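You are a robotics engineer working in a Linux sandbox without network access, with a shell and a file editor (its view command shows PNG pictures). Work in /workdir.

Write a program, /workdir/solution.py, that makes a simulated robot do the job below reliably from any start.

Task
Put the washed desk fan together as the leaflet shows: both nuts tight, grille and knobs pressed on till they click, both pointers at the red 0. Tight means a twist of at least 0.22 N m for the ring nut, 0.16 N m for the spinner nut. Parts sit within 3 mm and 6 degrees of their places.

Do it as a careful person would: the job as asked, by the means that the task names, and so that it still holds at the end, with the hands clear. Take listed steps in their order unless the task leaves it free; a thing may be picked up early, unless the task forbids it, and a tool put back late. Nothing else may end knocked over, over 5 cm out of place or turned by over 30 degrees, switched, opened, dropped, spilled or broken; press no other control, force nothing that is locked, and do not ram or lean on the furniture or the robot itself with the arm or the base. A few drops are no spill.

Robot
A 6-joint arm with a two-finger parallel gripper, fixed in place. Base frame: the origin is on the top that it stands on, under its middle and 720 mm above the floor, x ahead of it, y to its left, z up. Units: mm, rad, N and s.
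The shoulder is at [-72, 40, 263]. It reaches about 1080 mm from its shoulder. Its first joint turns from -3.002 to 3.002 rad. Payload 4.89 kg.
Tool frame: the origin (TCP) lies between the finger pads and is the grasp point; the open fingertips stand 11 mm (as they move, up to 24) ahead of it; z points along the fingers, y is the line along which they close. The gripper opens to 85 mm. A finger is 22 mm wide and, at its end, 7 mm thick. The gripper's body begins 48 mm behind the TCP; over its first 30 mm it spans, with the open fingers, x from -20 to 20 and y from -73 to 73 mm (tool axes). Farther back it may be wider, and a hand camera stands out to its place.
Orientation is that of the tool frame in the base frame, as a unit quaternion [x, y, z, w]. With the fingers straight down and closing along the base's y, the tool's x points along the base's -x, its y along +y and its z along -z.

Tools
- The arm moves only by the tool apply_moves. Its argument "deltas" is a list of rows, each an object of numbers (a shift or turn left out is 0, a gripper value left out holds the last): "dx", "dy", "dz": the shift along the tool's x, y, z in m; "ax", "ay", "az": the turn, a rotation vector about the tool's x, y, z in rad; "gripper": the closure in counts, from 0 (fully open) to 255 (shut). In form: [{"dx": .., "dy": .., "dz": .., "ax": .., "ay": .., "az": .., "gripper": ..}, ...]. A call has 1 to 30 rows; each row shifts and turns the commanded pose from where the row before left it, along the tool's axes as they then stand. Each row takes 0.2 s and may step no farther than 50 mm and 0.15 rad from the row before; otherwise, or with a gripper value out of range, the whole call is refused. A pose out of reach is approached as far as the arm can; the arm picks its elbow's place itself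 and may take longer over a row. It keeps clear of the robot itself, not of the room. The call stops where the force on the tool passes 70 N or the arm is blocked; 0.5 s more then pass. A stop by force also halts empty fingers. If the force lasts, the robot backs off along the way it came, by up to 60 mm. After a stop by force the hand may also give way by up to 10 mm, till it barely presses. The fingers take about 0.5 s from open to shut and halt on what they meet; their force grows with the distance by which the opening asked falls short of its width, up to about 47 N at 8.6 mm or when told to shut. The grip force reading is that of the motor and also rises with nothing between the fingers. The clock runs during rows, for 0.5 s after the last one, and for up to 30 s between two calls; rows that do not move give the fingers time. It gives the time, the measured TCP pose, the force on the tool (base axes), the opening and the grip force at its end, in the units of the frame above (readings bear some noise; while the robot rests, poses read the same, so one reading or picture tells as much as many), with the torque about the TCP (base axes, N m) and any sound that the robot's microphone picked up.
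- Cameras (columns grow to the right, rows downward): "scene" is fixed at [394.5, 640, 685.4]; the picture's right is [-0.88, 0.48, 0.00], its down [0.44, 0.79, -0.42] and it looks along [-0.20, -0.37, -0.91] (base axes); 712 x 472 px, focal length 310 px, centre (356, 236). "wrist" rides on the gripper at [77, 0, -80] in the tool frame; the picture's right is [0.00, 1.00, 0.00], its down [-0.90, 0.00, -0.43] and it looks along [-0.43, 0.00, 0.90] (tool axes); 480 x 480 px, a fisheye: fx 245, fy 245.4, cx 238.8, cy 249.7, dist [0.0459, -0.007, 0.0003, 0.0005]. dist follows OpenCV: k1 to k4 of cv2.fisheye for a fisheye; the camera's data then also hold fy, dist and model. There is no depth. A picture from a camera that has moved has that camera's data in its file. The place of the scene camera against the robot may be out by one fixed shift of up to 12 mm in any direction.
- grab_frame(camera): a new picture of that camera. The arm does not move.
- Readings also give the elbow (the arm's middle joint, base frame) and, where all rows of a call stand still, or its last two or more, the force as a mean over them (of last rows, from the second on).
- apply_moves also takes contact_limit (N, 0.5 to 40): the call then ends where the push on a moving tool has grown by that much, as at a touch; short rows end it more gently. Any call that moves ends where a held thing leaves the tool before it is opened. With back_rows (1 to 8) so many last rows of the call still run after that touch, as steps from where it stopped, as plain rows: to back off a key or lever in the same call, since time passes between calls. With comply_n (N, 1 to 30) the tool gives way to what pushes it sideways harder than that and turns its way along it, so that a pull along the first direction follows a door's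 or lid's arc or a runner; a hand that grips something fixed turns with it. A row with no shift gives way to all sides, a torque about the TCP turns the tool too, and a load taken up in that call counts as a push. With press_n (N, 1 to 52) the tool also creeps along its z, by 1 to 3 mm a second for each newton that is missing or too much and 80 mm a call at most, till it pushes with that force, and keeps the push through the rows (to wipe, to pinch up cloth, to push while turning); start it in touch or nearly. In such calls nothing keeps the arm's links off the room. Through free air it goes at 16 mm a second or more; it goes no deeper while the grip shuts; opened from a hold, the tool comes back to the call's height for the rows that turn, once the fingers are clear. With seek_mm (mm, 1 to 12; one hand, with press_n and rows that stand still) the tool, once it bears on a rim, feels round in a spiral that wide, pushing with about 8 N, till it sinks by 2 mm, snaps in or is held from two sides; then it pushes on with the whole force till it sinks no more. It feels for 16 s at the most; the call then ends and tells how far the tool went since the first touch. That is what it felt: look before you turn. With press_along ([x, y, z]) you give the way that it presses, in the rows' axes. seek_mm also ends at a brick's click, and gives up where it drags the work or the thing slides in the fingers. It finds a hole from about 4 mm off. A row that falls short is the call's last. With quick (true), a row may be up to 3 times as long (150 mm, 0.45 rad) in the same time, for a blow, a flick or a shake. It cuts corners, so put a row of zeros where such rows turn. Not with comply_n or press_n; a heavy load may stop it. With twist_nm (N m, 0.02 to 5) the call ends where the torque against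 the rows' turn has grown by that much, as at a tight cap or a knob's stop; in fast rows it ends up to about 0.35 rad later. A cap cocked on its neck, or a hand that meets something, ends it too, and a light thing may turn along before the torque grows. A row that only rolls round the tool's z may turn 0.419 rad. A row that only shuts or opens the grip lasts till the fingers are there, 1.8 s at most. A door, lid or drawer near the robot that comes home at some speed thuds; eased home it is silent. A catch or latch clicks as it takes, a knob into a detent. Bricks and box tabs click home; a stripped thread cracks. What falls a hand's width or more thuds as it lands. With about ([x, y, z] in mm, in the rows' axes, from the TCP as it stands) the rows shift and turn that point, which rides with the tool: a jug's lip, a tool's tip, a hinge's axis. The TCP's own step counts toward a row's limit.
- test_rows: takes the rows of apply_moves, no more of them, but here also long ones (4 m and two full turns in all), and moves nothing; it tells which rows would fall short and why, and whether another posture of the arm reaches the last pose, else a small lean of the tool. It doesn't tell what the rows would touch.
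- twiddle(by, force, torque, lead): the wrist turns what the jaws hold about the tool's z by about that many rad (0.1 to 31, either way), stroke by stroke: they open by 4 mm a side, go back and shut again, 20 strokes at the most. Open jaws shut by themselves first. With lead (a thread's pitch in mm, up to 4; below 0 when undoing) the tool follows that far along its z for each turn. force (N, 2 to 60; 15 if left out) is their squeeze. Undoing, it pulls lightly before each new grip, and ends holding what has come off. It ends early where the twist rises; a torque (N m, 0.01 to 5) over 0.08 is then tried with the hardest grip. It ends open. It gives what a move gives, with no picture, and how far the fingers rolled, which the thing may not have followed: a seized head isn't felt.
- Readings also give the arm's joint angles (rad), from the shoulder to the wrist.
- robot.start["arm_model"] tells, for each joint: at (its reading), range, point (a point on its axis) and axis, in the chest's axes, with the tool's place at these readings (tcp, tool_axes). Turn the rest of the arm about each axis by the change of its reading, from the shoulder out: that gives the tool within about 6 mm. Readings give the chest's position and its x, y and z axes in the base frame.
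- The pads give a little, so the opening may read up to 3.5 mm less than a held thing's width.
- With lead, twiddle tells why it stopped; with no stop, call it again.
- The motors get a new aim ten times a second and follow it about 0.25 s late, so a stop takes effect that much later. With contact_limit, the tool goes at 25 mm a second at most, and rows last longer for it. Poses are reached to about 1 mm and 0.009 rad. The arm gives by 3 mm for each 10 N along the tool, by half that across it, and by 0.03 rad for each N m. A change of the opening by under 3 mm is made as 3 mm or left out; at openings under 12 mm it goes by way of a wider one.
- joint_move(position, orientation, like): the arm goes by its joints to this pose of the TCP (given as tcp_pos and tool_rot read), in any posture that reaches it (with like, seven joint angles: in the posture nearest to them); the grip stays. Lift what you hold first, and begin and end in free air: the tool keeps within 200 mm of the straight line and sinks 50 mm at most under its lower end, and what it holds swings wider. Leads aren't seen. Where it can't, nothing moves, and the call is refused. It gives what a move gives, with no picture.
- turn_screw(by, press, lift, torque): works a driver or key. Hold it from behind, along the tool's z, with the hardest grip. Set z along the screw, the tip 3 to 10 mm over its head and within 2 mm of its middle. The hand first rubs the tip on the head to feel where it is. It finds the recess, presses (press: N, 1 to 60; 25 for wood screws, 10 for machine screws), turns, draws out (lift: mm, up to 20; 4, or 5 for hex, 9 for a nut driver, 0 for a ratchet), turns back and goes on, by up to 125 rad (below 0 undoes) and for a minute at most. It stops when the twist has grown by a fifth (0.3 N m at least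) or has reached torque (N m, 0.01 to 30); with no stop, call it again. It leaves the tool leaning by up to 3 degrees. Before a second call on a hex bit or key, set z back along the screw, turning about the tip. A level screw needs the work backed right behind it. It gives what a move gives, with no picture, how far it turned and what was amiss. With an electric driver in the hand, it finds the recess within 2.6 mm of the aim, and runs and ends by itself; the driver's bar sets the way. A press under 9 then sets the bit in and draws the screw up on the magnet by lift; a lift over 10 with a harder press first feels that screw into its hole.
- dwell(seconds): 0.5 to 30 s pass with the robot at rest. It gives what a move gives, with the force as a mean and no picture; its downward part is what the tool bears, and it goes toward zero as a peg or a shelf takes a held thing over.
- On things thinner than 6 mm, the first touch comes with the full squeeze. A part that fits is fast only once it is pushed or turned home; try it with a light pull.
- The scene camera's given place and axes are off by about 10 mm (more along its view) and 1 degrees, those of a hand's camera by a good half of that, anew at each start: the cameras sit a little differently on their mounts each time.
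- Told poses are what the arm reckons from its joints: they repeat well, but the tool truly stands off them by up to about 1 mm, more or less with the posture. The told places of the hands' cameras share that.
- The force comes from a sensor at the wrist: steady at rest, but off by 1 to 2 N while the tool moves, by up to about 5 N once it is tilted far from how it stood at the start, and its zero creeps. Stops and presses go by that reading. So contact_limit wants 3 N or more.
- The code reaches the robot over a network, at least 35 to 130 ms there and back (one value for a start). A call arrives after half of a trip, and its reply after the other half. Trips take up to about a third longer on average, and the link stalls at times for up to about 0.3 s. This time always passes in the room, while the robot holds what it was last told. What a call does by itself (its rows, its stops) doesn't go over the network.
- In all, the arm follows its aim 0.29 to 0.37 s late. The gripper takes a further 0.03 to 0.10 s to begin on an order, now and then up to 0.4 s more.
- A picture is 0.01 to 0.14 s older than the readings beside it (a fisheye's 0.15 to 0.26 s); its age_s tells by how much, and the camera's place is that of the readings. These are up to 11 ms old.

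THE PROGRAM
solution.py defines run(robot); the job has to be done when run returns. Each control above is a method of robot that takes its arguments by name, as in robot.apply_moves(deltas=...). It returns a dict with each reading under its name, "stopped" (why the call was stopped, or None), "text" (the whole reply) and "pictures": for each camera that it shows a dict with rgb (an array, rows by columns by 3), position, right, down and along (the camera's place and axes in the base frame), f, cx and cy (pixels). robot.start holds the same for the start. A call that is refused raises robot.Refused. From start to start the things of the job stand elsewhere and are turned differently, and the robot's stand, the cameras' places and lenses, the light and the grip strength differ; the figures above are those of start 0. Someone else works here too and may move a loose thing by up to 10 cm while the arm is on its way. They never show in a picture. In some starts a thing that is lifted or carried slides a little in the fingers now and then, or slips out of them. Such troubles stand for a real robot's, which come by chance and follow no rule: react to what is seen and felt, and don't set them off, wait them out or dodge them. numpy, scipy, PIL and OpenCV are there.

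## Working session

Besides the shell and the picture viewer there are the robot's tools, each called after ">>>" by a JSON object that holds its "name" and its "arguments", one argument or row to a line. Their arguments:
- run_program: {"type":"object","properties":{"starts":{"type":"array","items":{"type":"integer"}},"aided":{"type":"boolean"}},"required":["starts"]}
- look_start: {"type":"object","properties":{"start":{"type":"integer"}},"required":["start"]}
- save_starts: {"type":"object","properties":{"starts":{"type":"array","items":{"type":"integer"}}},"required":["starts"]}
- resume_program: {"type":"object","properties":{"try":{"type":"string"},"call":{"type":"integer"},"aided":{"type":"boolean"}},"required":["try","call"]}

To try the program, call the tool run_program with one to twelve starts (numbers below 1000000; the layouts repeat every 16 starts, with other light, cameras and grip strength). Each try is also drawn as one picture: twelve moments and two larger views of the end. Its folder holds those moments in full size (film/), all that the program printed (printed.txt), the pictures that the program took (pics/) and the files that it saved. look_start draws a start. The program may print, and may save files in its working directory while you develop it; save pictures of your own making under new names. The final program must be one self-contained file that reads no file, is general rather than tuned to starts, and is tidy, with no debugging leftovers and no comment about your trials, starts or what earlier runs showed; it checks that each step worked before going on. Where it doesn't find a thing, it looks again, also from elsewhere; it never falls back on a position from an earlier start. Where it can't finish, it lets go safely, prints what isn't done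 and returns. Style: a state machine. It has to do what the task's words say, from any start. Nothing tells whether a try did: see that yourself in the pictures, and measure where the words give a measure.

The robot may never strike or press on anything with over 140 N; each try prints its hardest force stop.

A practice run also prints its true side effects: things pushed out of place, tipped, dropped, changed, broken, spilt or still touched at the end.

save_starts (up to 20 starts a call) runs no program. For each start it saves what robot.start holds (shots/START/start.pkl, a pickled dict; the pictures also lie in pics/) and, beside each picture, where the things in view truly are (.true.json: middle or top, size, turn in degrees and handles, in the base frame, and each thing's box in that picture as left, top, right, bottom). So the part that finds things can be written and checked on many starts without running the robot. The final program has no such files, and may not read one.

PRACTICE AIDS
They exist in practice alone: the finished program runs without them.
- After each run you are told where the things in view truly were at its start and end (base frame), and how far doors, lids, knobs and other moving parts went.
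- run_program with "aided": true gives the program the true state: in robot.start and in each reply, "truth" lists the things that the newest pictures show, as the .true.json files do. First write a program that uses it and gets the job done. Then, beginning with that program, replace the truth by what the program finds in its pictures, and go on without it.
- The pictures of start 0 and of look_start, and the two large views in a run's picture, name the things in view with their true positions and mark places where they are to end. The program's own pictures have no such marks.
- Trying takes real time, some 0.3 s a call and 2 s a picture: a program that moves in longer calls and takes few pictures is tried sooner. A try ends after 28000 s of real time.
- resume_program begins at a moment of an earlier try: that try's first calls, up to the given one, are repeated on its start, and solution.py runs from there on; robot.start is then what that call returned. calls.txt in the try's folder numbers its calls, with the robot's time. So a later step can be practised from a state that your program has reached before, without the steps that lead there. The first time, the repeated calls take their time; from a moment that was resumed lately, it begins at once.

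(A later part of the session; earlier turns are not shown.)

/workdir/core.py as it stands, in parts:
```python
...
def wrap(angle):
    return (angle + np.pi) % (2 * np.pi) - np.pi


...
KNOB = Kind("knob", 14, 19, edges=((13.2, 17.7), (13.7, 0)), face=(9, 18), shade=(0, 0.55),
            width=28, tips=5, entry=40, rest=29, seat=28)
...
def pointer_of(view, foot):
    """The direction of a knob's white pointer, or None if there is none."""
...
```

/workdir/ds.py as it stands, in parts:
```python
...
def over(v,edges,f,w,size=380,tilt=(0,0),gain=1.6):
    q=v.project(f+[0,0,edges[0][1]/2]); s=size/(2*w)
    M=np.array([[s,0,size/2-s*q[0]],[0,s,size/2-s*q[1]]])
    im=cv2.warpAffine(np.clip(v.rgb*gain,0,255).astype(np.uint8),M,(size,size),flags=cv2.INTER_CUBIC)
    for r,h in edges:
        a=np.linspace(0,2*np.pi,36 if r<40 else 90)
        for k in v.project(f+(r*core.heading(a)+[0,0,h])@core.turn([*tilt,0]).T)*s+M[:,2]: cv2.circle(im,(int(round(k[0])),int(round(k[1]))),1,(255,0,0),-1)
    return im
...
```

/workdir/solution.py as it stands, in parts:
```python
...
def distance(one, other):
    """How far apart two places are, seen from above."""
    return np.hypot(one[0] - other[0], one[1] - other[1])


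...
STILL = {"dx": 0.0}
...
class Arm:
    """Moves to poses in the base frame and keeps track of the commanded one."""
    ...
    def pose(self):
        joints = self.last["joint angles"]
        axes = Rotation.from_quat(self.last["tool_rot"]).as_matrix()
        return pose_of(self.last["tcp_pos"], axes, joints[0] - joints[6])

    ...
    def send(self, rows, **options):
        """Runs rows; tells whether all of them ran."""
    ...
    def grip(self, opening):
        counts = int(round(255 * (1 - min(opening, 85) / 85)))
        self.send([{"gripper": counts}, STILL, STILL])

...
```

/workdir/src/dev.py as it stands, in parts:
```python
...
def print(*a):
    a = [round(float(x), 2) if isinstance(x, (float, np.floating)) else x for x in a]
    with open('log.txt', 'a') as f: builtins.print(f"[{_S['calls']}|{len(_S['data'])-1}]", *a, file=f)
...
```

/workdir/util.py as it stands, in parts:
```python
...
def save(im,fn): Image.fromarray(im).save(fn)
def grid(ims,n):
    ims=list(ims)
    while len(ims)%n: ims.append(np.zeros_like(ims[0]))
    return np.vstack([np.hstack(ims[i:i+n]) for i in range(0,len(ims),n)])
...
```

```bash
cd /workdir && sed 's/array//g' runs/018_start8/log.txt | tr -s ' ' | cut -c1-250 | head -90
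```

```text
[0|-1] STATE survey 0
[6|2] STATE calibrate 0
[22|9] views 3 0.15
[22|9] views 10 0.2
[22|9] views 10 0.2
[22|9] cal [ 2.2 -1.08 17.61 -4.68 4.03 4.55] [453.63 434.71 -3.16] [211.66 197.51 188.34] [495.62 433.89 0. ]
[22|9] {'front grille': [([123.76, 276.99, 3.72])], 'rear guard': [([691.58, 269.64, 3.83])], 'rotor': [([252.07, 419.19, 4. ])], 'ring nut': [([656.08, 468.08, 3.98])], 'spinner nut': [([ 56.09, 462.73, 3.99])], 'knob': [([738.76, 454.11, 4. ]), ([8
[22|9] STATE find 0
[24|10] STATE pick 0
[25|10] clutter [1. 1. 1. 1. 2. 2. 2. 2. 3. 2. 2. 1. 0. 0. 0. 1. 1. 1.]
[27|11] foot [739.02 453.84 3.96] 0.73 -0.87 0.0 T[739. 454. 4.] yaw 168.0 tilt 0
[32|11] gripped [ 0.08 -0.14 0.7 -0. 0. -0. ] 27.6 [ 0.21 0.01 29.14]
[33|11] STATE place 0
[37|13] hold [495.67 433.27 54.28] [ 0.19 -0.16 -0.12] [0. 0.] 0.68 free (([494.86, 433.55, 54.76]), ([0. , 0.07]), 0.868421052631579) target [495.32 433.18 0. ] T[496. 433. 54.] yaw 179.0 tilt 0
[39|14] hold [495.9 433.3 47.29] [-0.24 -0.02 -0.11] [0. 0.] 0.71 free (([495.18, 433.64, 47.72]), ([0.01, 0.07]), 0.8888888888888888) target [495.32 433.18 0. ] T[496. 433. 47.] yaw 177.0 tilt 0
[43|14] touch [495.25 433.82 35.79] [-0.8, 0.4, -0.9]
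[44|14] seek [496.22 430.87 29.49] [-3.2, 6.9, 5.5] None
[46|14] STATE fasten 0
[48|15] in place [([496.22, 431.27, 28.98])] [496.48 430.99 29. ] T[497. 431. 29.] yaw 173.0 tilt 0
[50|16] in place [([496.57, 431.31, 29.13])] [496.48 430.99 29. ] T[497. 431. 29.] yaw 173.0 tilt 0
[50|16] pointer error 4.81 base yaw -181.86
[62|17] in place [([496.94, 431.27, 29.07])] [496.48 430.99 29. ] T[497. 431. 29.] yaw 179.0 tilt 0
[62|17] pointer error -0.3 base yaw -181.86
[68|17] top [ 0.62 0.41 1.32 -0. 0. -0. ]
[69|17] press 15 [497.2 431.5 71.8 -1.6 0. -0. ] [-3.6, -1.1, 14.2] False
[70|17] press 25 [497.1 431.5 71.6 -1.6 0.01 -0. ] [-3.3, -1.5, 25.1] False
[71|17] HEARD snap
[71|17] press 34 [496.8 431.3 70.6 -1.6 0.01 -0. ] [-2.7, -3.7, 34.6] True
[74|18] in place [([496.66, 431.38, 28.93])] [496.48 430.99 29. ] T[497. 432. 28.] yaw 179.0 tilt 0
[74|18] pointer error -0.14 base yaw -181.86
[74|18] STATE find 1
[76|19] STATE pick 1
[77|19] clutter [4. 4. 4. 4. 4. 5. 5. 6. 6. 6. 2. 1. 0. 0. 0. 1. 3. 4.]
[79|20] foot [871.15 435.72 3.9 ] 0.74 -0.7 -0.1 T[871. 436. 4.] yaw -80.0 tilt 0
[84|20] gripped [ 0.26 0.09 0.86 0. -0. -0. ] 28.0 [ 1.36 -0.13 30.12]
[85|20] STATE place 1
[90|22] hold [412.99 433.77 53.57] [-0.04 0.11 -0.17] [ 0. -0.] 0.54 free (([414.87, 434.13, 54.85]), ([ 0.01, -0.11]), 0.7297297297297297) target [412.52 433.45 0. ] T[413. 434. 53.] yaw 158.0 tilt 0
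[93|23] hold [413.18 433.12 53.26] [ 0.37 0.03 -0.33] [ 0. -0.] 0.59 free (([414.07, 434.02, 54.28]), ([ 0.03, -0.05]), 0.7368421052631579) target [412.52 433.45 0. ] T[413. 433. 53.] yaw -168.0 tilt 0
[95|24] hold [413.2 433.26 47.01] [-0.18 0.03 -0.03] [ 0. -0.] 0.63 free (([414.36, 434.1 , 48.07]), ([ 0.04, -0.1 ]), 0.7105263157894737) target [412.52 433.45 0. ] T[413. 433. 47.] yaw -169.0 tilt 0
[99|24] touch [413. 433.96 36.71] [-0.9, 0.4, -1.3]
[100|24] STOP stopped in row 8: it sank and bears again, or is held from two sides; the commanded pose is now the measured o [414.3, 435.4, 59.4]
[100|24] seek [413.51 434.07 29.81] [-0.1, -0.6, 0.4] stopped in row 8: it sank and bears again, or is held from two sides; the commanded pose is now the measured one
[102|24] STATE fasten 1
[104|25] in place [([412.72, 433.94, 29.05])] [413.09 433.29 29. ] T[413. 434. 29.] yaw -169.0 tilt 0
[106|26] in place [([412.98, 433.97, 29.11])] [413.09 433.29 29. ] T[413. 434. 29.] yaw -169.0 tilt 0
[106|26] pointer error -13.13 base yaw -181.9
[118|27] in place [([413.43, 433.88, 29.09])] [413.09 433.29 29. ] T[413. 434. 29.] yaw 179.0 tilt 0
[118|27] pointer error -0.82 base yaw -181.9
[124|27] top [-0.29 -0.29 1.52 -0. 0. -0. ]
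[125|27] press 15 [412.7 433. 72. -1.6 -0. 0. ] [-0.6, -1.6, 15.3] False
[126|27] press 25 [412.9 433. 71.8 -1.6 -0. 0. ] [-2.7, -3.6, 25.8] False
[127|27] HEARD snap
[127|27] press 34 [412.5 432.9 70.8 -1.6 0. 0.01] [-4.5, -2.6, 34.8] True
[130|28] in place [([413.28, 433.64, 28.91])] [413.09 433.29 29. ] T[413. 434. 28.] yaw 179.0 tilt 0
[130|28] pointer error -0.51 base yaw -181.9
[130|28] STATE find 2
[132|29] STATE pick 2
[135|30] foot [692.06 269.22 3.35] 0.93 -0.52 0.0 T[692. 269. 4.] yaw 54.0 tilt 0
[140|30] gripped [-0.06 -0.33 0.14 -0.01 0.01 0. ] 3.2 [ -0.69 -84.96 48.45]
[141|30] STATE place 2
[143|31] hold [444.46 316.41 190.7 ] [6.54 0.58 1.02] [ 0.01 -0. ] 0.82 free (([444.46, 316.41, 190.7 ]), ([ 0.01, -0. ]), 0.8132530120481928) target [450.88 311.92 0. ] T[445. 317. 191.] yaw 58.0 tilt 0
[145|32] hold [450.99 312.62 192.03] [ 0.22 0.27 -0.31] [ 0. -0.] 0.86 free (([450.99, 312.62, 192.04]), ([ 0., -0.]), 0.8606060606060606) target [451.13 312.24 0. ] T[451. 313. 192.] yaw 58.0 tilt 0
[147|33] hold [450.9 312.43 135.71] [-0.09 0.05 0.33] [ 0.01 -0. ] 0.82 free (([450.9 , 312.43, 135.71]), ([ 0.01, -0. ]), 0.8181818181818182) target [451.14 312.09 0. ] T[451. 312. 136.] yaw 58.0 tilt 0
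[151|33] touch [450.65 311.96 110.94] [-0.3, -0.4, 0.1]
[153|33] STATE fasten 2
[155|34] in place [([450.48, 311.73, 111.28])] [451.35 312.2 111.5 ] T[451. 312. 112.] yaw 58.0 tilt 0
[155|34] STATE find 3
[157|35] STATE pick 3
[158|35] clutter [35. 33. 31. 29. 28. 18. 9. 2. 1. 0. 0. 8. 14. 26. 30. 32. 33. 35.]
[160|36] foot [655.82 468.01 3.43] 0.71 1.75 0.0 T[656. 468. 4.] yaw 140.0 tilt 0
[165|36] gripped [-0.22 0.09 0.47 -0. 0.01 -0. ] 46.0 [ 0.22 -0.41 25.87]
[166|36] STATE place 3
[168|37] hold [451.82 311.89 192.21] [ 0.5 0.53 -0.58] [ 0. -0.] 0.7 free (([451.14, 311.71, 192.91]), ([0. , 0.01]), 0.7464788732394366) target [450.68 312.26 0. ] T[452. 312. 192.] yaw 63.0 tilt 1
[170|38] hold [450.16 312. 137.19] [-0.23 -0.31 0.02] [0. 0.] 0.55 free (([449.35, 311.77, 137.79]), ([-0. , 0.02]), 0.5774647887323944) target [450.84 312.01 0. ] T[450. 312. 137.] yaw 63.0 tilt 1
[174|38] touch [450.71 311.59 122.69] [-3.2, 0.8, 1.7]
[176|38] STATE fasten 3
[178|39] in place [([450.95, 312.43, 121.95])] [450.31 311.91 122. ] T[451. 312. 122.] yaw 65.0 tilt 0
[184|39] top [ 0.59 -0.81 7.72 -0. 0. 0. ]
[192|39] screw [449.7 311.6 146.9 0.4 -0.01 -0.01] None 12.57
[193|40] shaft [449.03 311.15 0. ] T[450. 311. 120.] yaw 68.0 tilt 0
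[195|40] screw [448.9 312.1 144. 0.4 -0. -0. ] None 12.57
[196|41] shaft [447.9 310.73 0. ] T[449. 311. 118.] yaw 68.0 tilt 0
[198|41] screw [446.6 310.7 142.7 0.4 0.01 -0.01] None 12.57
[199|42] shaft [446.8 309.85 0. ] T[447. 310. 115.] yaw 68.0 tilt 0
[201|42] screw [447.3 310.1 142.5 0.16 -0. -0. ] the twist at the wrist rose to the torque asked for 0.14
[204|43] shaft [446.35 309.44 0. ] T[447. 310. 115.] yaw 53.0 tilt 0 T[449. 344. 0.] yaw 177.0 tilt 0
[210|43] top [-0.55 0.16 -0.01 0. 0. 0. ]
[211|43] STATE find 4
[213|44] STATE pick 4
[216|45] foot [252.14 419.27 3.86] 0.86 0.66 0.0 T[252.3 419.3 4. ] yaw -163.0 tilt 0
```

```bash
cd /workdir && sed 's/array//g' runs/018_start8/log.txt | tr -s ' ' | cut -c1-230 | tail -n +91
```

```text
[221|45] gripped [-0.04 0.23 -0.44 0. -0. 0. ] 33.6 [-0.09 -0.18 44.44]
[222|45] STATE place 4
[224|46] hold [446.61 309.4 190.09] [0.01 0.3 0.07] [0. 0.] 0.98 free (([446.59, 309.57, 190.02]), ([0., 0.]), 0.9807692307692307) target [446.24 309.46 0. ] T[447.3 309.6 190. ] yaw -178.0 tilt 0
[226|47] hold [446.43 309.52 184.42] [ 0.03 -0.08 0.27] [-0. 0.] 1.0 free (([446.76, 309.85, 184. ]), ([0.01, 0. ]), 1.0) target [446.48 309.62 0. ] T[446.2 309.5 185. ] yaw -179.0 tilt 0
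[230|47] touch [446.62 310.11 167.32] [-0.1, -0.3, 0.8]
[231|47] STOP stopped in row 8: it sank and bears again, or is held from two sides; the commanded pose is now the measured o [447.0, 310.2, 180.1]
[231|47] seek [446.69 310.18 135.32] [-1.4, -0.3, 0.1] stopped in row 8: it sank and bears again, or is held from two sides; the commanded pose is now the measured one
[233|47] STATE fasten 4
[235|48] in place [([446.41, 310.52, 136.02])] [446.08 309.65 136. ] T[447.3 310.6 136. ] yaw -178.0 tilt 0
[235|48] STATE find 5
[237|49] STATE pick 5
[238|49] clutter [ 0. 2. 4. 8. 13. 15. 17. 18. 19. 20. 20. 19. 18. 16. 12. 5. 4. 0.]
[240|50] foot [ 54.92 462.67 4. ] 0.65 0.0 0.0 T[ 55. 463. 4.] yaw -65.0 tilt 0
[245|50] gripped [ 0.68 -0.37 0.86 -0.01 0.01 0. ] 28.8 [ 0.62 0.09 27.8 ]
[246|50] STATE place 5
[248|51] hold [446.22 307.4 190.25] [-0.01 0.27 -0.14] [-0. -0.] 0.61 free (([445.41, 307.14, 191.17]), ([0.02, 0.04]), 0.6842105263157895) target [446.38 309.45 0. ] T[447. 307. 190.] yaw -42.0 tilt 0
[250|52] hold [447.14 308.15 185.1 ] [-0.46 -0.24 -0.15] [0. 0.] 0.59 free (([445.24, 307.92, 186.96]), ([0.04, 0.04]), 0.6052631578947368) target [446.36 309.53 0. ] T[447. 308. 185.] yaw -42.0 tilt 0
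[254|52] touch [446.25 309.79 176.1 ] [-1.1, 2.8, -0.4]
[256|52] STATE fasten 5
[258|53] in place [([446.53, 310.52, 175.99])] [446.4 309.59 176. ] T[447. 310. 176.] yaw -44.0 tilt 0
[264|53] top [ 0.3 0.41 7.82 -0. 0. 0.01]
[272|53] screw [446.8 309.6 201.3 0.4 0.01 0. ] None 12.57
[273|54] shaft [446.3 309.34 0. ] T[447. 310. 173.] yaw -46.0 tilt 0
[275|54] screw [446.5 309.5 198.7 0.4 -0. 0.01] None 12.57
[276|55] shaft [446.31 309.29 0. ] T[447. 310. 171.] yaw -50.0 tilt 0
[278|55] screw [446.5 309.6 196.1 0.64 -0.01 -0.01] the twist at the wrist rose to the torque asked for 12.06
[281|56] shaft [445.81 308.94 0. ] T[447. 309. 168.] yaw -38.0 tilt 0 T[448. 343. 0.] yaw 177.0 tilt 0
[287|56] top [-0.41 0.36 0.52 0. -0. -0.01]
[288|56] STATE find 6
[291|57] STATE pick 6
[295|58] foot [123.62 276.62 4.03] 0.77 0.87 0.0 T[124. 276. 4.] yaw 177.0 tilt 0
[300|58] gripped [-0.02 -0.02 0.64 0.01 -0. 0.01] 40.8 [-0.62 0.09 82.77]
[301|58] STATE place 6
[303|59] hold [444.95 311.66 199.32] [-0.03 0.39 0.21] [-0. 0.] 0.86 free (([444.94, 311.67, 199.33]), ([-0., 0.]), 0.847457627118644) target [446.17 309.11 0. ] T[445. 311. 199.] yaw 150.0 tilt 0
[305|60] hold [445.73 309.86 199.38] [ 0.18 -0.23 -0.36] [-0.01 -0. ] 0.82 free (([445.73, 309.88, 199.39]), ([-0.01, -0. ]), 0.8362068965517241) target [445.86 308.8 0. ] T[446. 310. 198.] yaw 149.0 tilt 1
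[307|61] hold [446.75 309.13 154.82] [-0.26 0.12 0.16] [-0. -0.01] 0.82 free (([446.75, 309.14, 154.84]), ([-0. , -0.01]), 0.8376068376068376) target [446.21 308.91 0. ] T[446. 309. 154.] yaw 149.0 tilt 0
[311|61] touch [446.37 309.46 141.02] [-0.4, -0.1, 0.5]
[313|61] STATE fasten 6
[315|62] in place [([445.92, 308.94, 140.85])] [444.97 308.44 141. ] T[446. 309. 141.] yaw 149.0 tilt 0
[321|62] top [-0.37 0.16 0.72 -0. -0. 0. ]
[322|62] press 15 [445. 308.7 236.2 0.4 -0. 0. ] [-3.9, -1.6, 14.8] False
[323|62] press 25 [444.9 308.6 236.1 0.4 -0. -0. ] [-2.1, -0.9, 26.5] False
[324|62] press 34 [445. 308.6 236. 0.4 0. -0. ] [-3.8, -1.3, 34.1] False
[325|62] HEARD snap
[325|62] press 42 [444.5 308.3 235.1 0.4 0.01 -0. ] [-1.3, -0.4, 40.3] True
[326|62] STATE withdraw 7
[328|62] The fan is put together.
```

View /workdir/runs/018_start8/film.png

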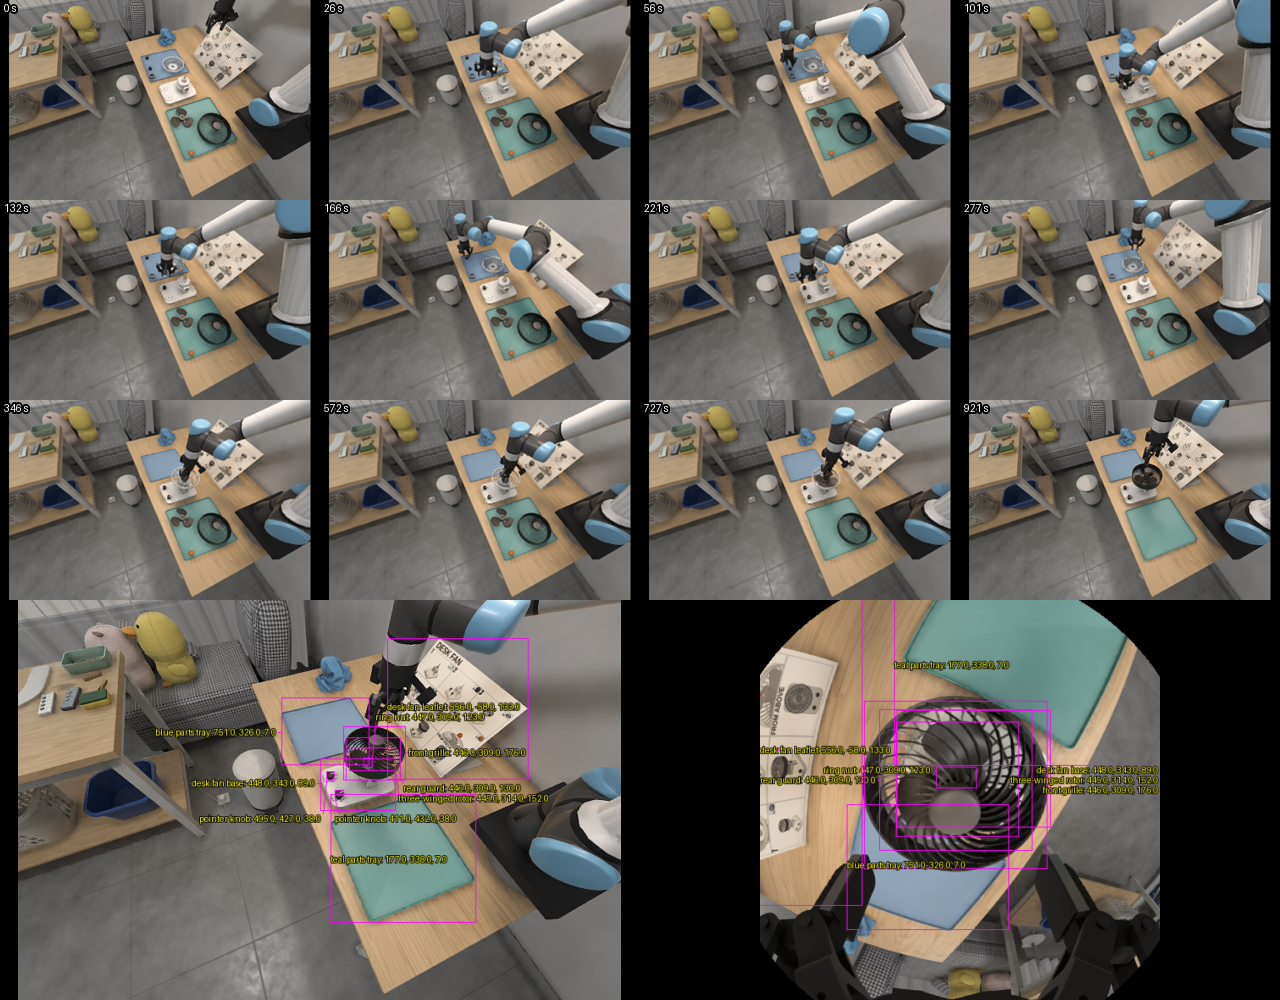

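```bash
cd /workdir && cat > exp13.py <<'E'
def run(robot):
    arm=Arm(robot)
    def T():
        r=robot.grab_frame(camera='wrist'); return [(t['name'][:5],t['yaw']) for t in r['truth'] if any(n in t['name'] for n in ('nut','fan base','rotor')) and distance(t['centre'],arm.pose)<60]
    m0=np.mean([robot.dwell(seconds=.5)['moment'][2] for _ in range(4)]); y0=arm.pose[3]; print('m0',m0,T())
    arm.grip(0)
    for i in range(16):
        arm.send([{'az':.004}]*4+[STILL]*2)
        m=[robot.dwell(seconds=.5)['moment'][2]-m0 for _ in range(5)]
        print(np.degrees(arm.pose[3]-y0),np.mean(m),np.array(m),T())
        if np.mean(m)>.36: break
E
cat src/[a-z]_*.py src/dev.py exp13.py > solution.py
```

```text
(no output)
```

>>> {"name": "resume_program", "arguments": {
  "try": "018_start8",
  "call": 278,
  "aided": true
}}

```text
start 8: the program ran to its end; ended at 913 s after 69 calls; force stops 0; side effects: breeze spinner is still touched; picture: runs/019_start8/film.png
truly, at the start (base frame, mm): desk fan base middle [452.0, 349.0, 89.0], turned 179.0 degrees; rear guard middle [692.0, 269.0, 22.0], turned 54.0 degrees; three-winged rotor middle [249.0, 423.0, 20.0], turned -163.0 degrees; pointer knob middle [871.0, 436.0, 14.0], turned -80.0 degrees; pointer knob middle [739.0, 454.0, 14.0], turned 168.0 degrees; ring nut middle [656.0, 468.0, 12.0], turned 140.0 degrees; spinner nut middle [55.0, 463.0, 13.0], turned -65.0 degrees; front grille middle [124.0, 276.0, 40.0], turned 177.0 degrees; desk fan leaflet middle [556.0, -58.0, 133.0], turned 178.0 degrees; blue parts tray middle [751.0, 326.0, 7.0], turned 177.0 degrees
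truly, at the end (base frame, mm): desk fan base middle [448.0, 343.0, 89.0], turned 177.0 degrees; rear guard middle [446.0, 309.0, 130.0], turned 56.0 degrees; three-winged rotor middle [445.0, 314.0, 152.0], turned -179.0 degrees; pointer knob middle [411.0, 432.0, 38.0], turned 177.0 degrees; pointer knob middle [495.0, 427.0, 38.0], turned 177.0 degrees; ring nut middle [446.0, 309.0, 123.0], turned 52.0 degrees; spinner nut middle [446.0, 309.0, 177.0], turned -44.0 degrees; front grille middle [124.0, 276.0, 40.0], turned 177.0 degrees; teal parts tray middle [177.0, 338.0, 7.0], turned 177.0 degrees; blue parts tray middle [751.0, 326.0, 7.0], turned 177.0 degrees; desk fan leaflet middle [556.0, -58.0, 133.0], turned 178.0 degrees
```

```bash
cd /workdir && cat runs/019_start8/log.txt; python - <<'E'
import ds,util
from core import *
d=ds.run('018_start8'); ims=[]
for i in (13,14,22,23):
    x=d[i]; v=x['view']; p=pointer_of(v,x['held']); t=min([t for t in x['truth'] if 'knob' in t['name']],key=lambda t:distance(t['centre'],x['held']))
    print(i,p and np.degrees(wrap(p-np.pi/2)),t['yaw'],v.pose); ims.append(ds.over(v,KNOB.edges,x['held'],55,gain=2.2))
util.save(util.grid(ims,4),'pics/v.png')
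E
```

```text
[0|-1] m0 0.01 [('desk ', 177.0), ('three', -179.0), ('ring ', 52.0), ('spinn', -38.0)]
[0|-1] -0.14 0.21 [0.2  0.18 0.23 0.22 0.19] [('desk ', 177.0), ('three', -179.0), ('ring ', 52.0), ('spinn', -38.0)]
[0|-1] -1.09 0.25 [0.25 0.27 0.2  0.25 0.27] [('desk ', 177.0), ('three', -179.0), ('ring ', 52.0), ('spinn', -39.0)]
[0|-1] -2.07 0.26 [0.28 0.25 0.29 0.22 0.23] [('desk ', 177.0), ('three', -179.0), ('ring ', 52.0), ('spinn', -40.0)]
[0|-1] -3.26 0.26 [0.28 0.25 0.22 0.24 0.28] [('desk ', 177.0), ('three', -179.0), ('ring ', 52.0), ('spinn', -41.0)]
[0|-1] -3.73 0.27 [0.29 0.26 0.3  0.22 0.28] [('desk ', 177.0), ('three', -179.0), ('ring ', 52.0), ('spinn', -42.0)]
[0|-1] -4.93 0.25 [0.26 0.28 0.24 0.21 0.27] [('desk ', 177.0), ('three', -179.0), ('ring ', 52.0), ('spinn', -43.0)]
[0|-1] -5.87 0.26 [0.27 0.23 0.3  0.25 0.23] [('desk ', 177.0), ('three', -179.0), ('ring ', 52.0), ('spinn', -44.0)]
[0|-1] -6.49 0.29 [0.22 0.26 0.32 0.34 0.32] [('desk ', 177.0), ('three', -179.0), ('ring ', 52.0), ('spinn', -44.0)]
[0|-1] -7.07 0.41 [0.46 0.42 0.38 0.36 0.41] [('desk ', 177.0), ('three', -179.0), ('ring ', 52.0), ('spinn', -44.0)]
13 179.86542050093087 179.0 [496.1  433.2   83.3   -0.68  -0.    -0.  ]
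14 -179.38356127680254 177.0 [496.1  433.4   76.2   -0.71  -0.    -0.  ]
22 154.54458879077987 158.0 [414.6  434.1   83.5    3.47  -0.01  -0.1 ]
23 -170.74873226180523 -168.0 [414.1  434.    82.9   -2.23  -0.01  -0.1 ]
```

View /workdir/pics/v.png

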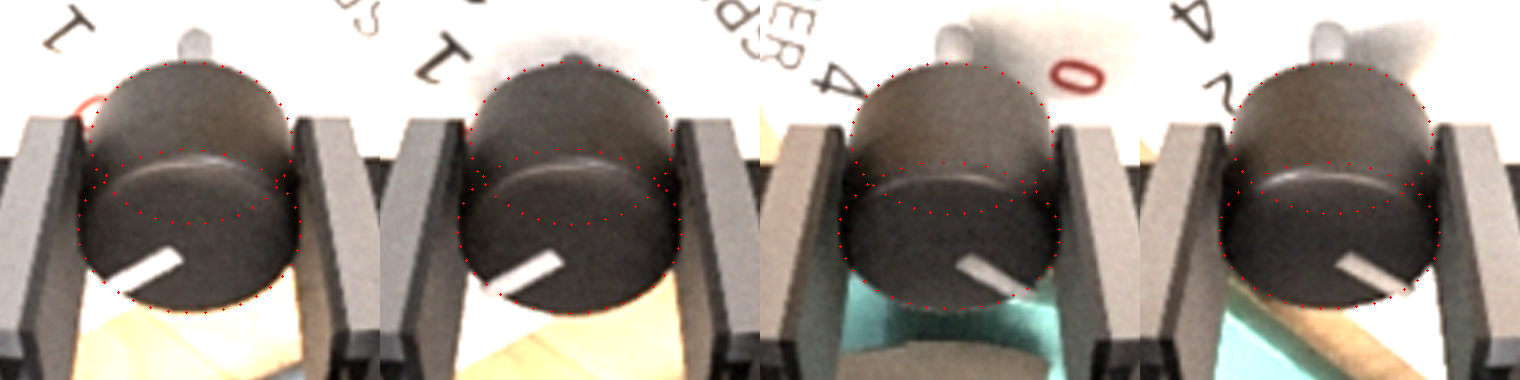

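>>> {"name": "resume_program", "arguments": {
  "try": "018_start8",
  "call": 201,
  "aided": true
}}

```text
start 8: the program ran to its end; ended at 634 s after 69 calls; force stops 0; side effects: breeze ring is still touched; picture: runs/020_start8/film.png
truly, at the start (base frame, mm): desk fan base middle [452.0, 349.0, 89.0], turned 179.0 degrees; rear guard middle [692.0, 269.0, 22.0], turned 54.0 degrees; three-winged rotor middle [249.0, 423.0, 20.0], turned -163.0 degrees; pointer knob middle [871.0, 436.0, 14.0], turned -80.0 degrees; pointer knob middle [739.0, 454.0, 14.0], turned 168.0 degrees; ring nut middle [656.0, 468.0, 12.0], turned 140.0 degrees; spinner nut middle [55.0, 463.0, 13.0], turned -65.0 degrees; front grille middle [124.0, 276.0, 40.0], turned 177.0 degrees; desk fan leaflet middle [556.0, -58.0, 133.0], turned 178.0 degrees; blue parts tray middle [751.0, 326.0, 7.0], turned 177.0 degrees
truly, at the end (base frame, mm): desk fan base middle [451.0, 343.0, 89.0], turned 174.0 degrees; rear guard middle [447.0, 309.0, 130.0], turned 54.0 degrees; three-winged rotor middle [249.0, 423.0, 20.0], turned -163.0 degrees; pointer knob middle [418.0, 433.0, 38.0], turned 175.0 degrees; pointer knob middle [502.0, 425.0, 38.0], turned 174.0 degrees; ring nut middle [447.0, 310.0, 123.0], turned 47.0 degrees; spinner nut middle [55.0, 463.0, 13.0], turned -65.0 degrees; front grille middle [124.0, 276.0, 40.0], turned 177.0 degrees; teal parts tray middle [177.0, 338.0, 7.0], turned 177.0 degrees; blue parts tray middle [751.0, 326.0, 7.0], turned 177.0 degrees; desk fan leaflet middle [556.0, -58.0, 133.0], turned 178.0 degrees
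```

```bash
cd /workdir && cat runs/020_start8/log.txt
```

```text
[0|-1] m0 -0.03 [('desk ', 177.0), ('ring ', 53.0)]
[0|-1] -0.91 -0.13 [ 0.37 -0.52 -0.51  0.27 -0.26] [('desk ', 177.0), ('ring ', 53.0)]
[0|-1] -1.72 -0.08 [-0.28 -0.06  0.02 -0.17  0.1 ] [('desk ', 177.0), ('ring ', 52.0)]
[0|-1] -2.41 -0.06 [ 0.04 -0.23 -0.07 -0.18  0.15] [('desk ', 177.0), ('ring ', 52.0)]
[0|-1] -3.33 0.16 [ 0.15  0.24  0.12  0.36 -0.08] [('desk ', 177.0), ('ring ', 51.0)]
[0|-1] -4.36 0.26 [0.35 0.01 0.34 0.14 0.48] [('desk ', 176.0), ('ring ', 50.0)]
[0|-1] -5.05 -0.04 [-0.34  0.42 -0.2  -0.24  0.17] [('desk ', 176.0), ('ring ', 50.0)]
[0|-1] -5.85 0.23 [0.38 0.14 0.17 0.32 0.11] [('desk ', 175.0), ('ring ', 49.0)]
[0|-1] -6.65 0.26 [0.37 0.56 0.01 0.08 0.31] [('desk ', 175.0), ('ring ', 48.0)]
[0|-1] -7.8 0.45 [0.54 0.32 0.4  0.37 0.64] [('desk ', 174.0), ('ring ', 47.0)]
```

```bash
cd /workdir && cat > exp13.py <<'E'
def run(robot):
    arm=Arm(robot)
    def T():
        r=robot.grab_frame(camera='wrist'); return [(t['name'][:5],t['yaw']) for t in r['truth'] if any(n in t['name'] for n in ('nut','fan base','rotor')) and distance(t['centre'],arm.pose)<60]
    def M(n=6):
        m=[robot.dwell(seconds=.5)['moment'][2] for _ in range(n)]; return np.array([np.mean(m),np.std(m)])
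    m0=M(); y0=arm.pose[3]; print('m0',m0,T())
    for w in (45,42,39):
        arm.grip(w); print(w,arm.width,arm.last['grasp_force'],M(8),arm.last['contact_force'],T())
    arm.grip(54); arm.grip(43)
    for i in range(14):
        arm.send([{'az':.004}]*4+[STILL]*2)
        m=M()-[m0[0],0]
        print(np.degrees(arm.pose[3]-y0),m,T())
        if m[0]>.40: break
E
cat src/[a-z]_*.py src/dev.py exp13.py > solution.py
```

```text
(no output)
```

>>> {"name": "resume_program", "arguments": {
  "try": "018_start8",
  "call": 201,
  "aided": true
}}

```text
start 8: the program ran to its end; ended at 725 s after 151 calls; force stops 0; side effects: breeze ring is still touched; picture: runs/021_start8/film.png
truly, at the start (base frame, mm): desk fan base middle [452.0, 349.0, 89.0], turned 179.0 degrees; rear guard middle [692.0, 269.0, 22.0], turned 54.0 degrees; three-winged rotor middle [249.0, 423.0, 20.0], turned -163.0 degrees; pointer knob middle [871.0, 436.0, 14.0], turned -80.0 degrees; pointer knob middle [739.0, 454.0, 14.0], turned 168.0 degrees; ring nut middle [656.0, 468.0, 12.0], turned 140.0 degrees; spinner nut middle [55.0, 463.0, 13.0], turned -65.0 degrees; front grille middle [124.0, 276.0, 40.0], turned 177.0 degrees; desk fan leaflet middle [556.0, -58.0, 133.0], turned 178.0 degrees; blue parts tray middle [751.0, 326.0, 7.0], turned 177.0 degrees
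truly, at the end (base frame, mm): desk fan base middle [449.0, 343.0, 89.0], turned 177.0 degrees; rear guard middle [446.0, 309.0, 130.0], turned 57.0 degrees; three-winged rotor middle [249.0, 423.0, 20.0], turned -163.0 degrees; pointer knob middle [411.0, 432.0, 38.0], turned 178.0 degrees; pointer knob middle [495.0, 428.0, 38.0], turned 177.0 degrees; ring nut middle [447.0, 310.0, 123.0], turned 52.0 degrees; spinner nut middle [55.0, 463.0, 13.0], turned -65.0 degrees; front grille middle [124.0, 276.0, 40.0], turned 177.0 degrees; teal parts tray middle [177.0, 338.0, 7.0], turned 177.0 degrees; blue parts tray middle [751.0, 326.0, 7.0], turned 177.0 degrees; desk fan leaflet middle [556.0, -58.0, 133.0], turned 178.0 degrees
```

```bash
cd /workdir && cat runs/021_start8/log.txt
```

```text
[0|-1] m0 [-0.02  0.  ] [('desk ', 177.0), ('ring ', 53.0)]
[0|-1] 45 45.6 0.8 [-0.04  0.01] [-0.6, -0.1, 1.1] [('desk ', 177.0), ('ring ', 53.0)]
[0|-1] 42 45.6 19.7 [-0.14  0.17] [-0.1, -0.3, 0.0] [('desk ', 177.0), ('ring ', 53.0)]
[0|-1] 39 45.6 35.5 [-0.29  0.25] [-1.3, 0.8, 0.6] [('desk ', 177.0), ('ring ', 53.0)]
[0|-1] -0.46 [0.16 0.06] [('desk ', 177.0), ('ring ', 53.0)]
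[0|-1] -1.26 [0.23 0.06] [('desk ', 177.0), ('ring ', 53.0)]
[0|-1] -2.07 [0.32 0.07] [('desk ', 177.0), ('ring ', 53.0)]
[0|-1] -2.87 [0.32 0.06] [('desk ', 177.0), ('ring ', 53.0)]
[0|-1] -4.13 [0.25 0.1 ] [('desk ', 177.0), ('ring ', 53.0)]
[0|-1] -4.82 [0.26 0.11] [('desk ', 177.0), ('ring ', 53.0)]
[0|-1] -5.73 [0.31 0.1 ] [('desk ', 177.0), ('ring ', 53.0)]
[0|-1] -7.0 [0.16 0.16] [('desk ', 177.0), ('ring ', 52.0)]
[0|-1] -7.68 [0.16 0.09] [('desk ', 177.0), ('ring ', 52.0)]
[0|-1] -8.6 [0.25 0.13] [('desk ', 177.0), ('ring ', 52.0)]
[0|-1] -9.63 [0.2  0.07] [('desk ', 177.0), ('ring ', 52.0)]
[0|-1] -10.43 [0.22 0.08] [('desk ', 177.0), ('ring ', 52.0)]
[0|-1] -11.35 [0.18 0.1 ] [('desk ', 177.0), ('ring ', 52.0)]
[0|-1] -12.5 [0.2 0.1] [('desk ', 177.0), ('ring ', 52.0)]
```

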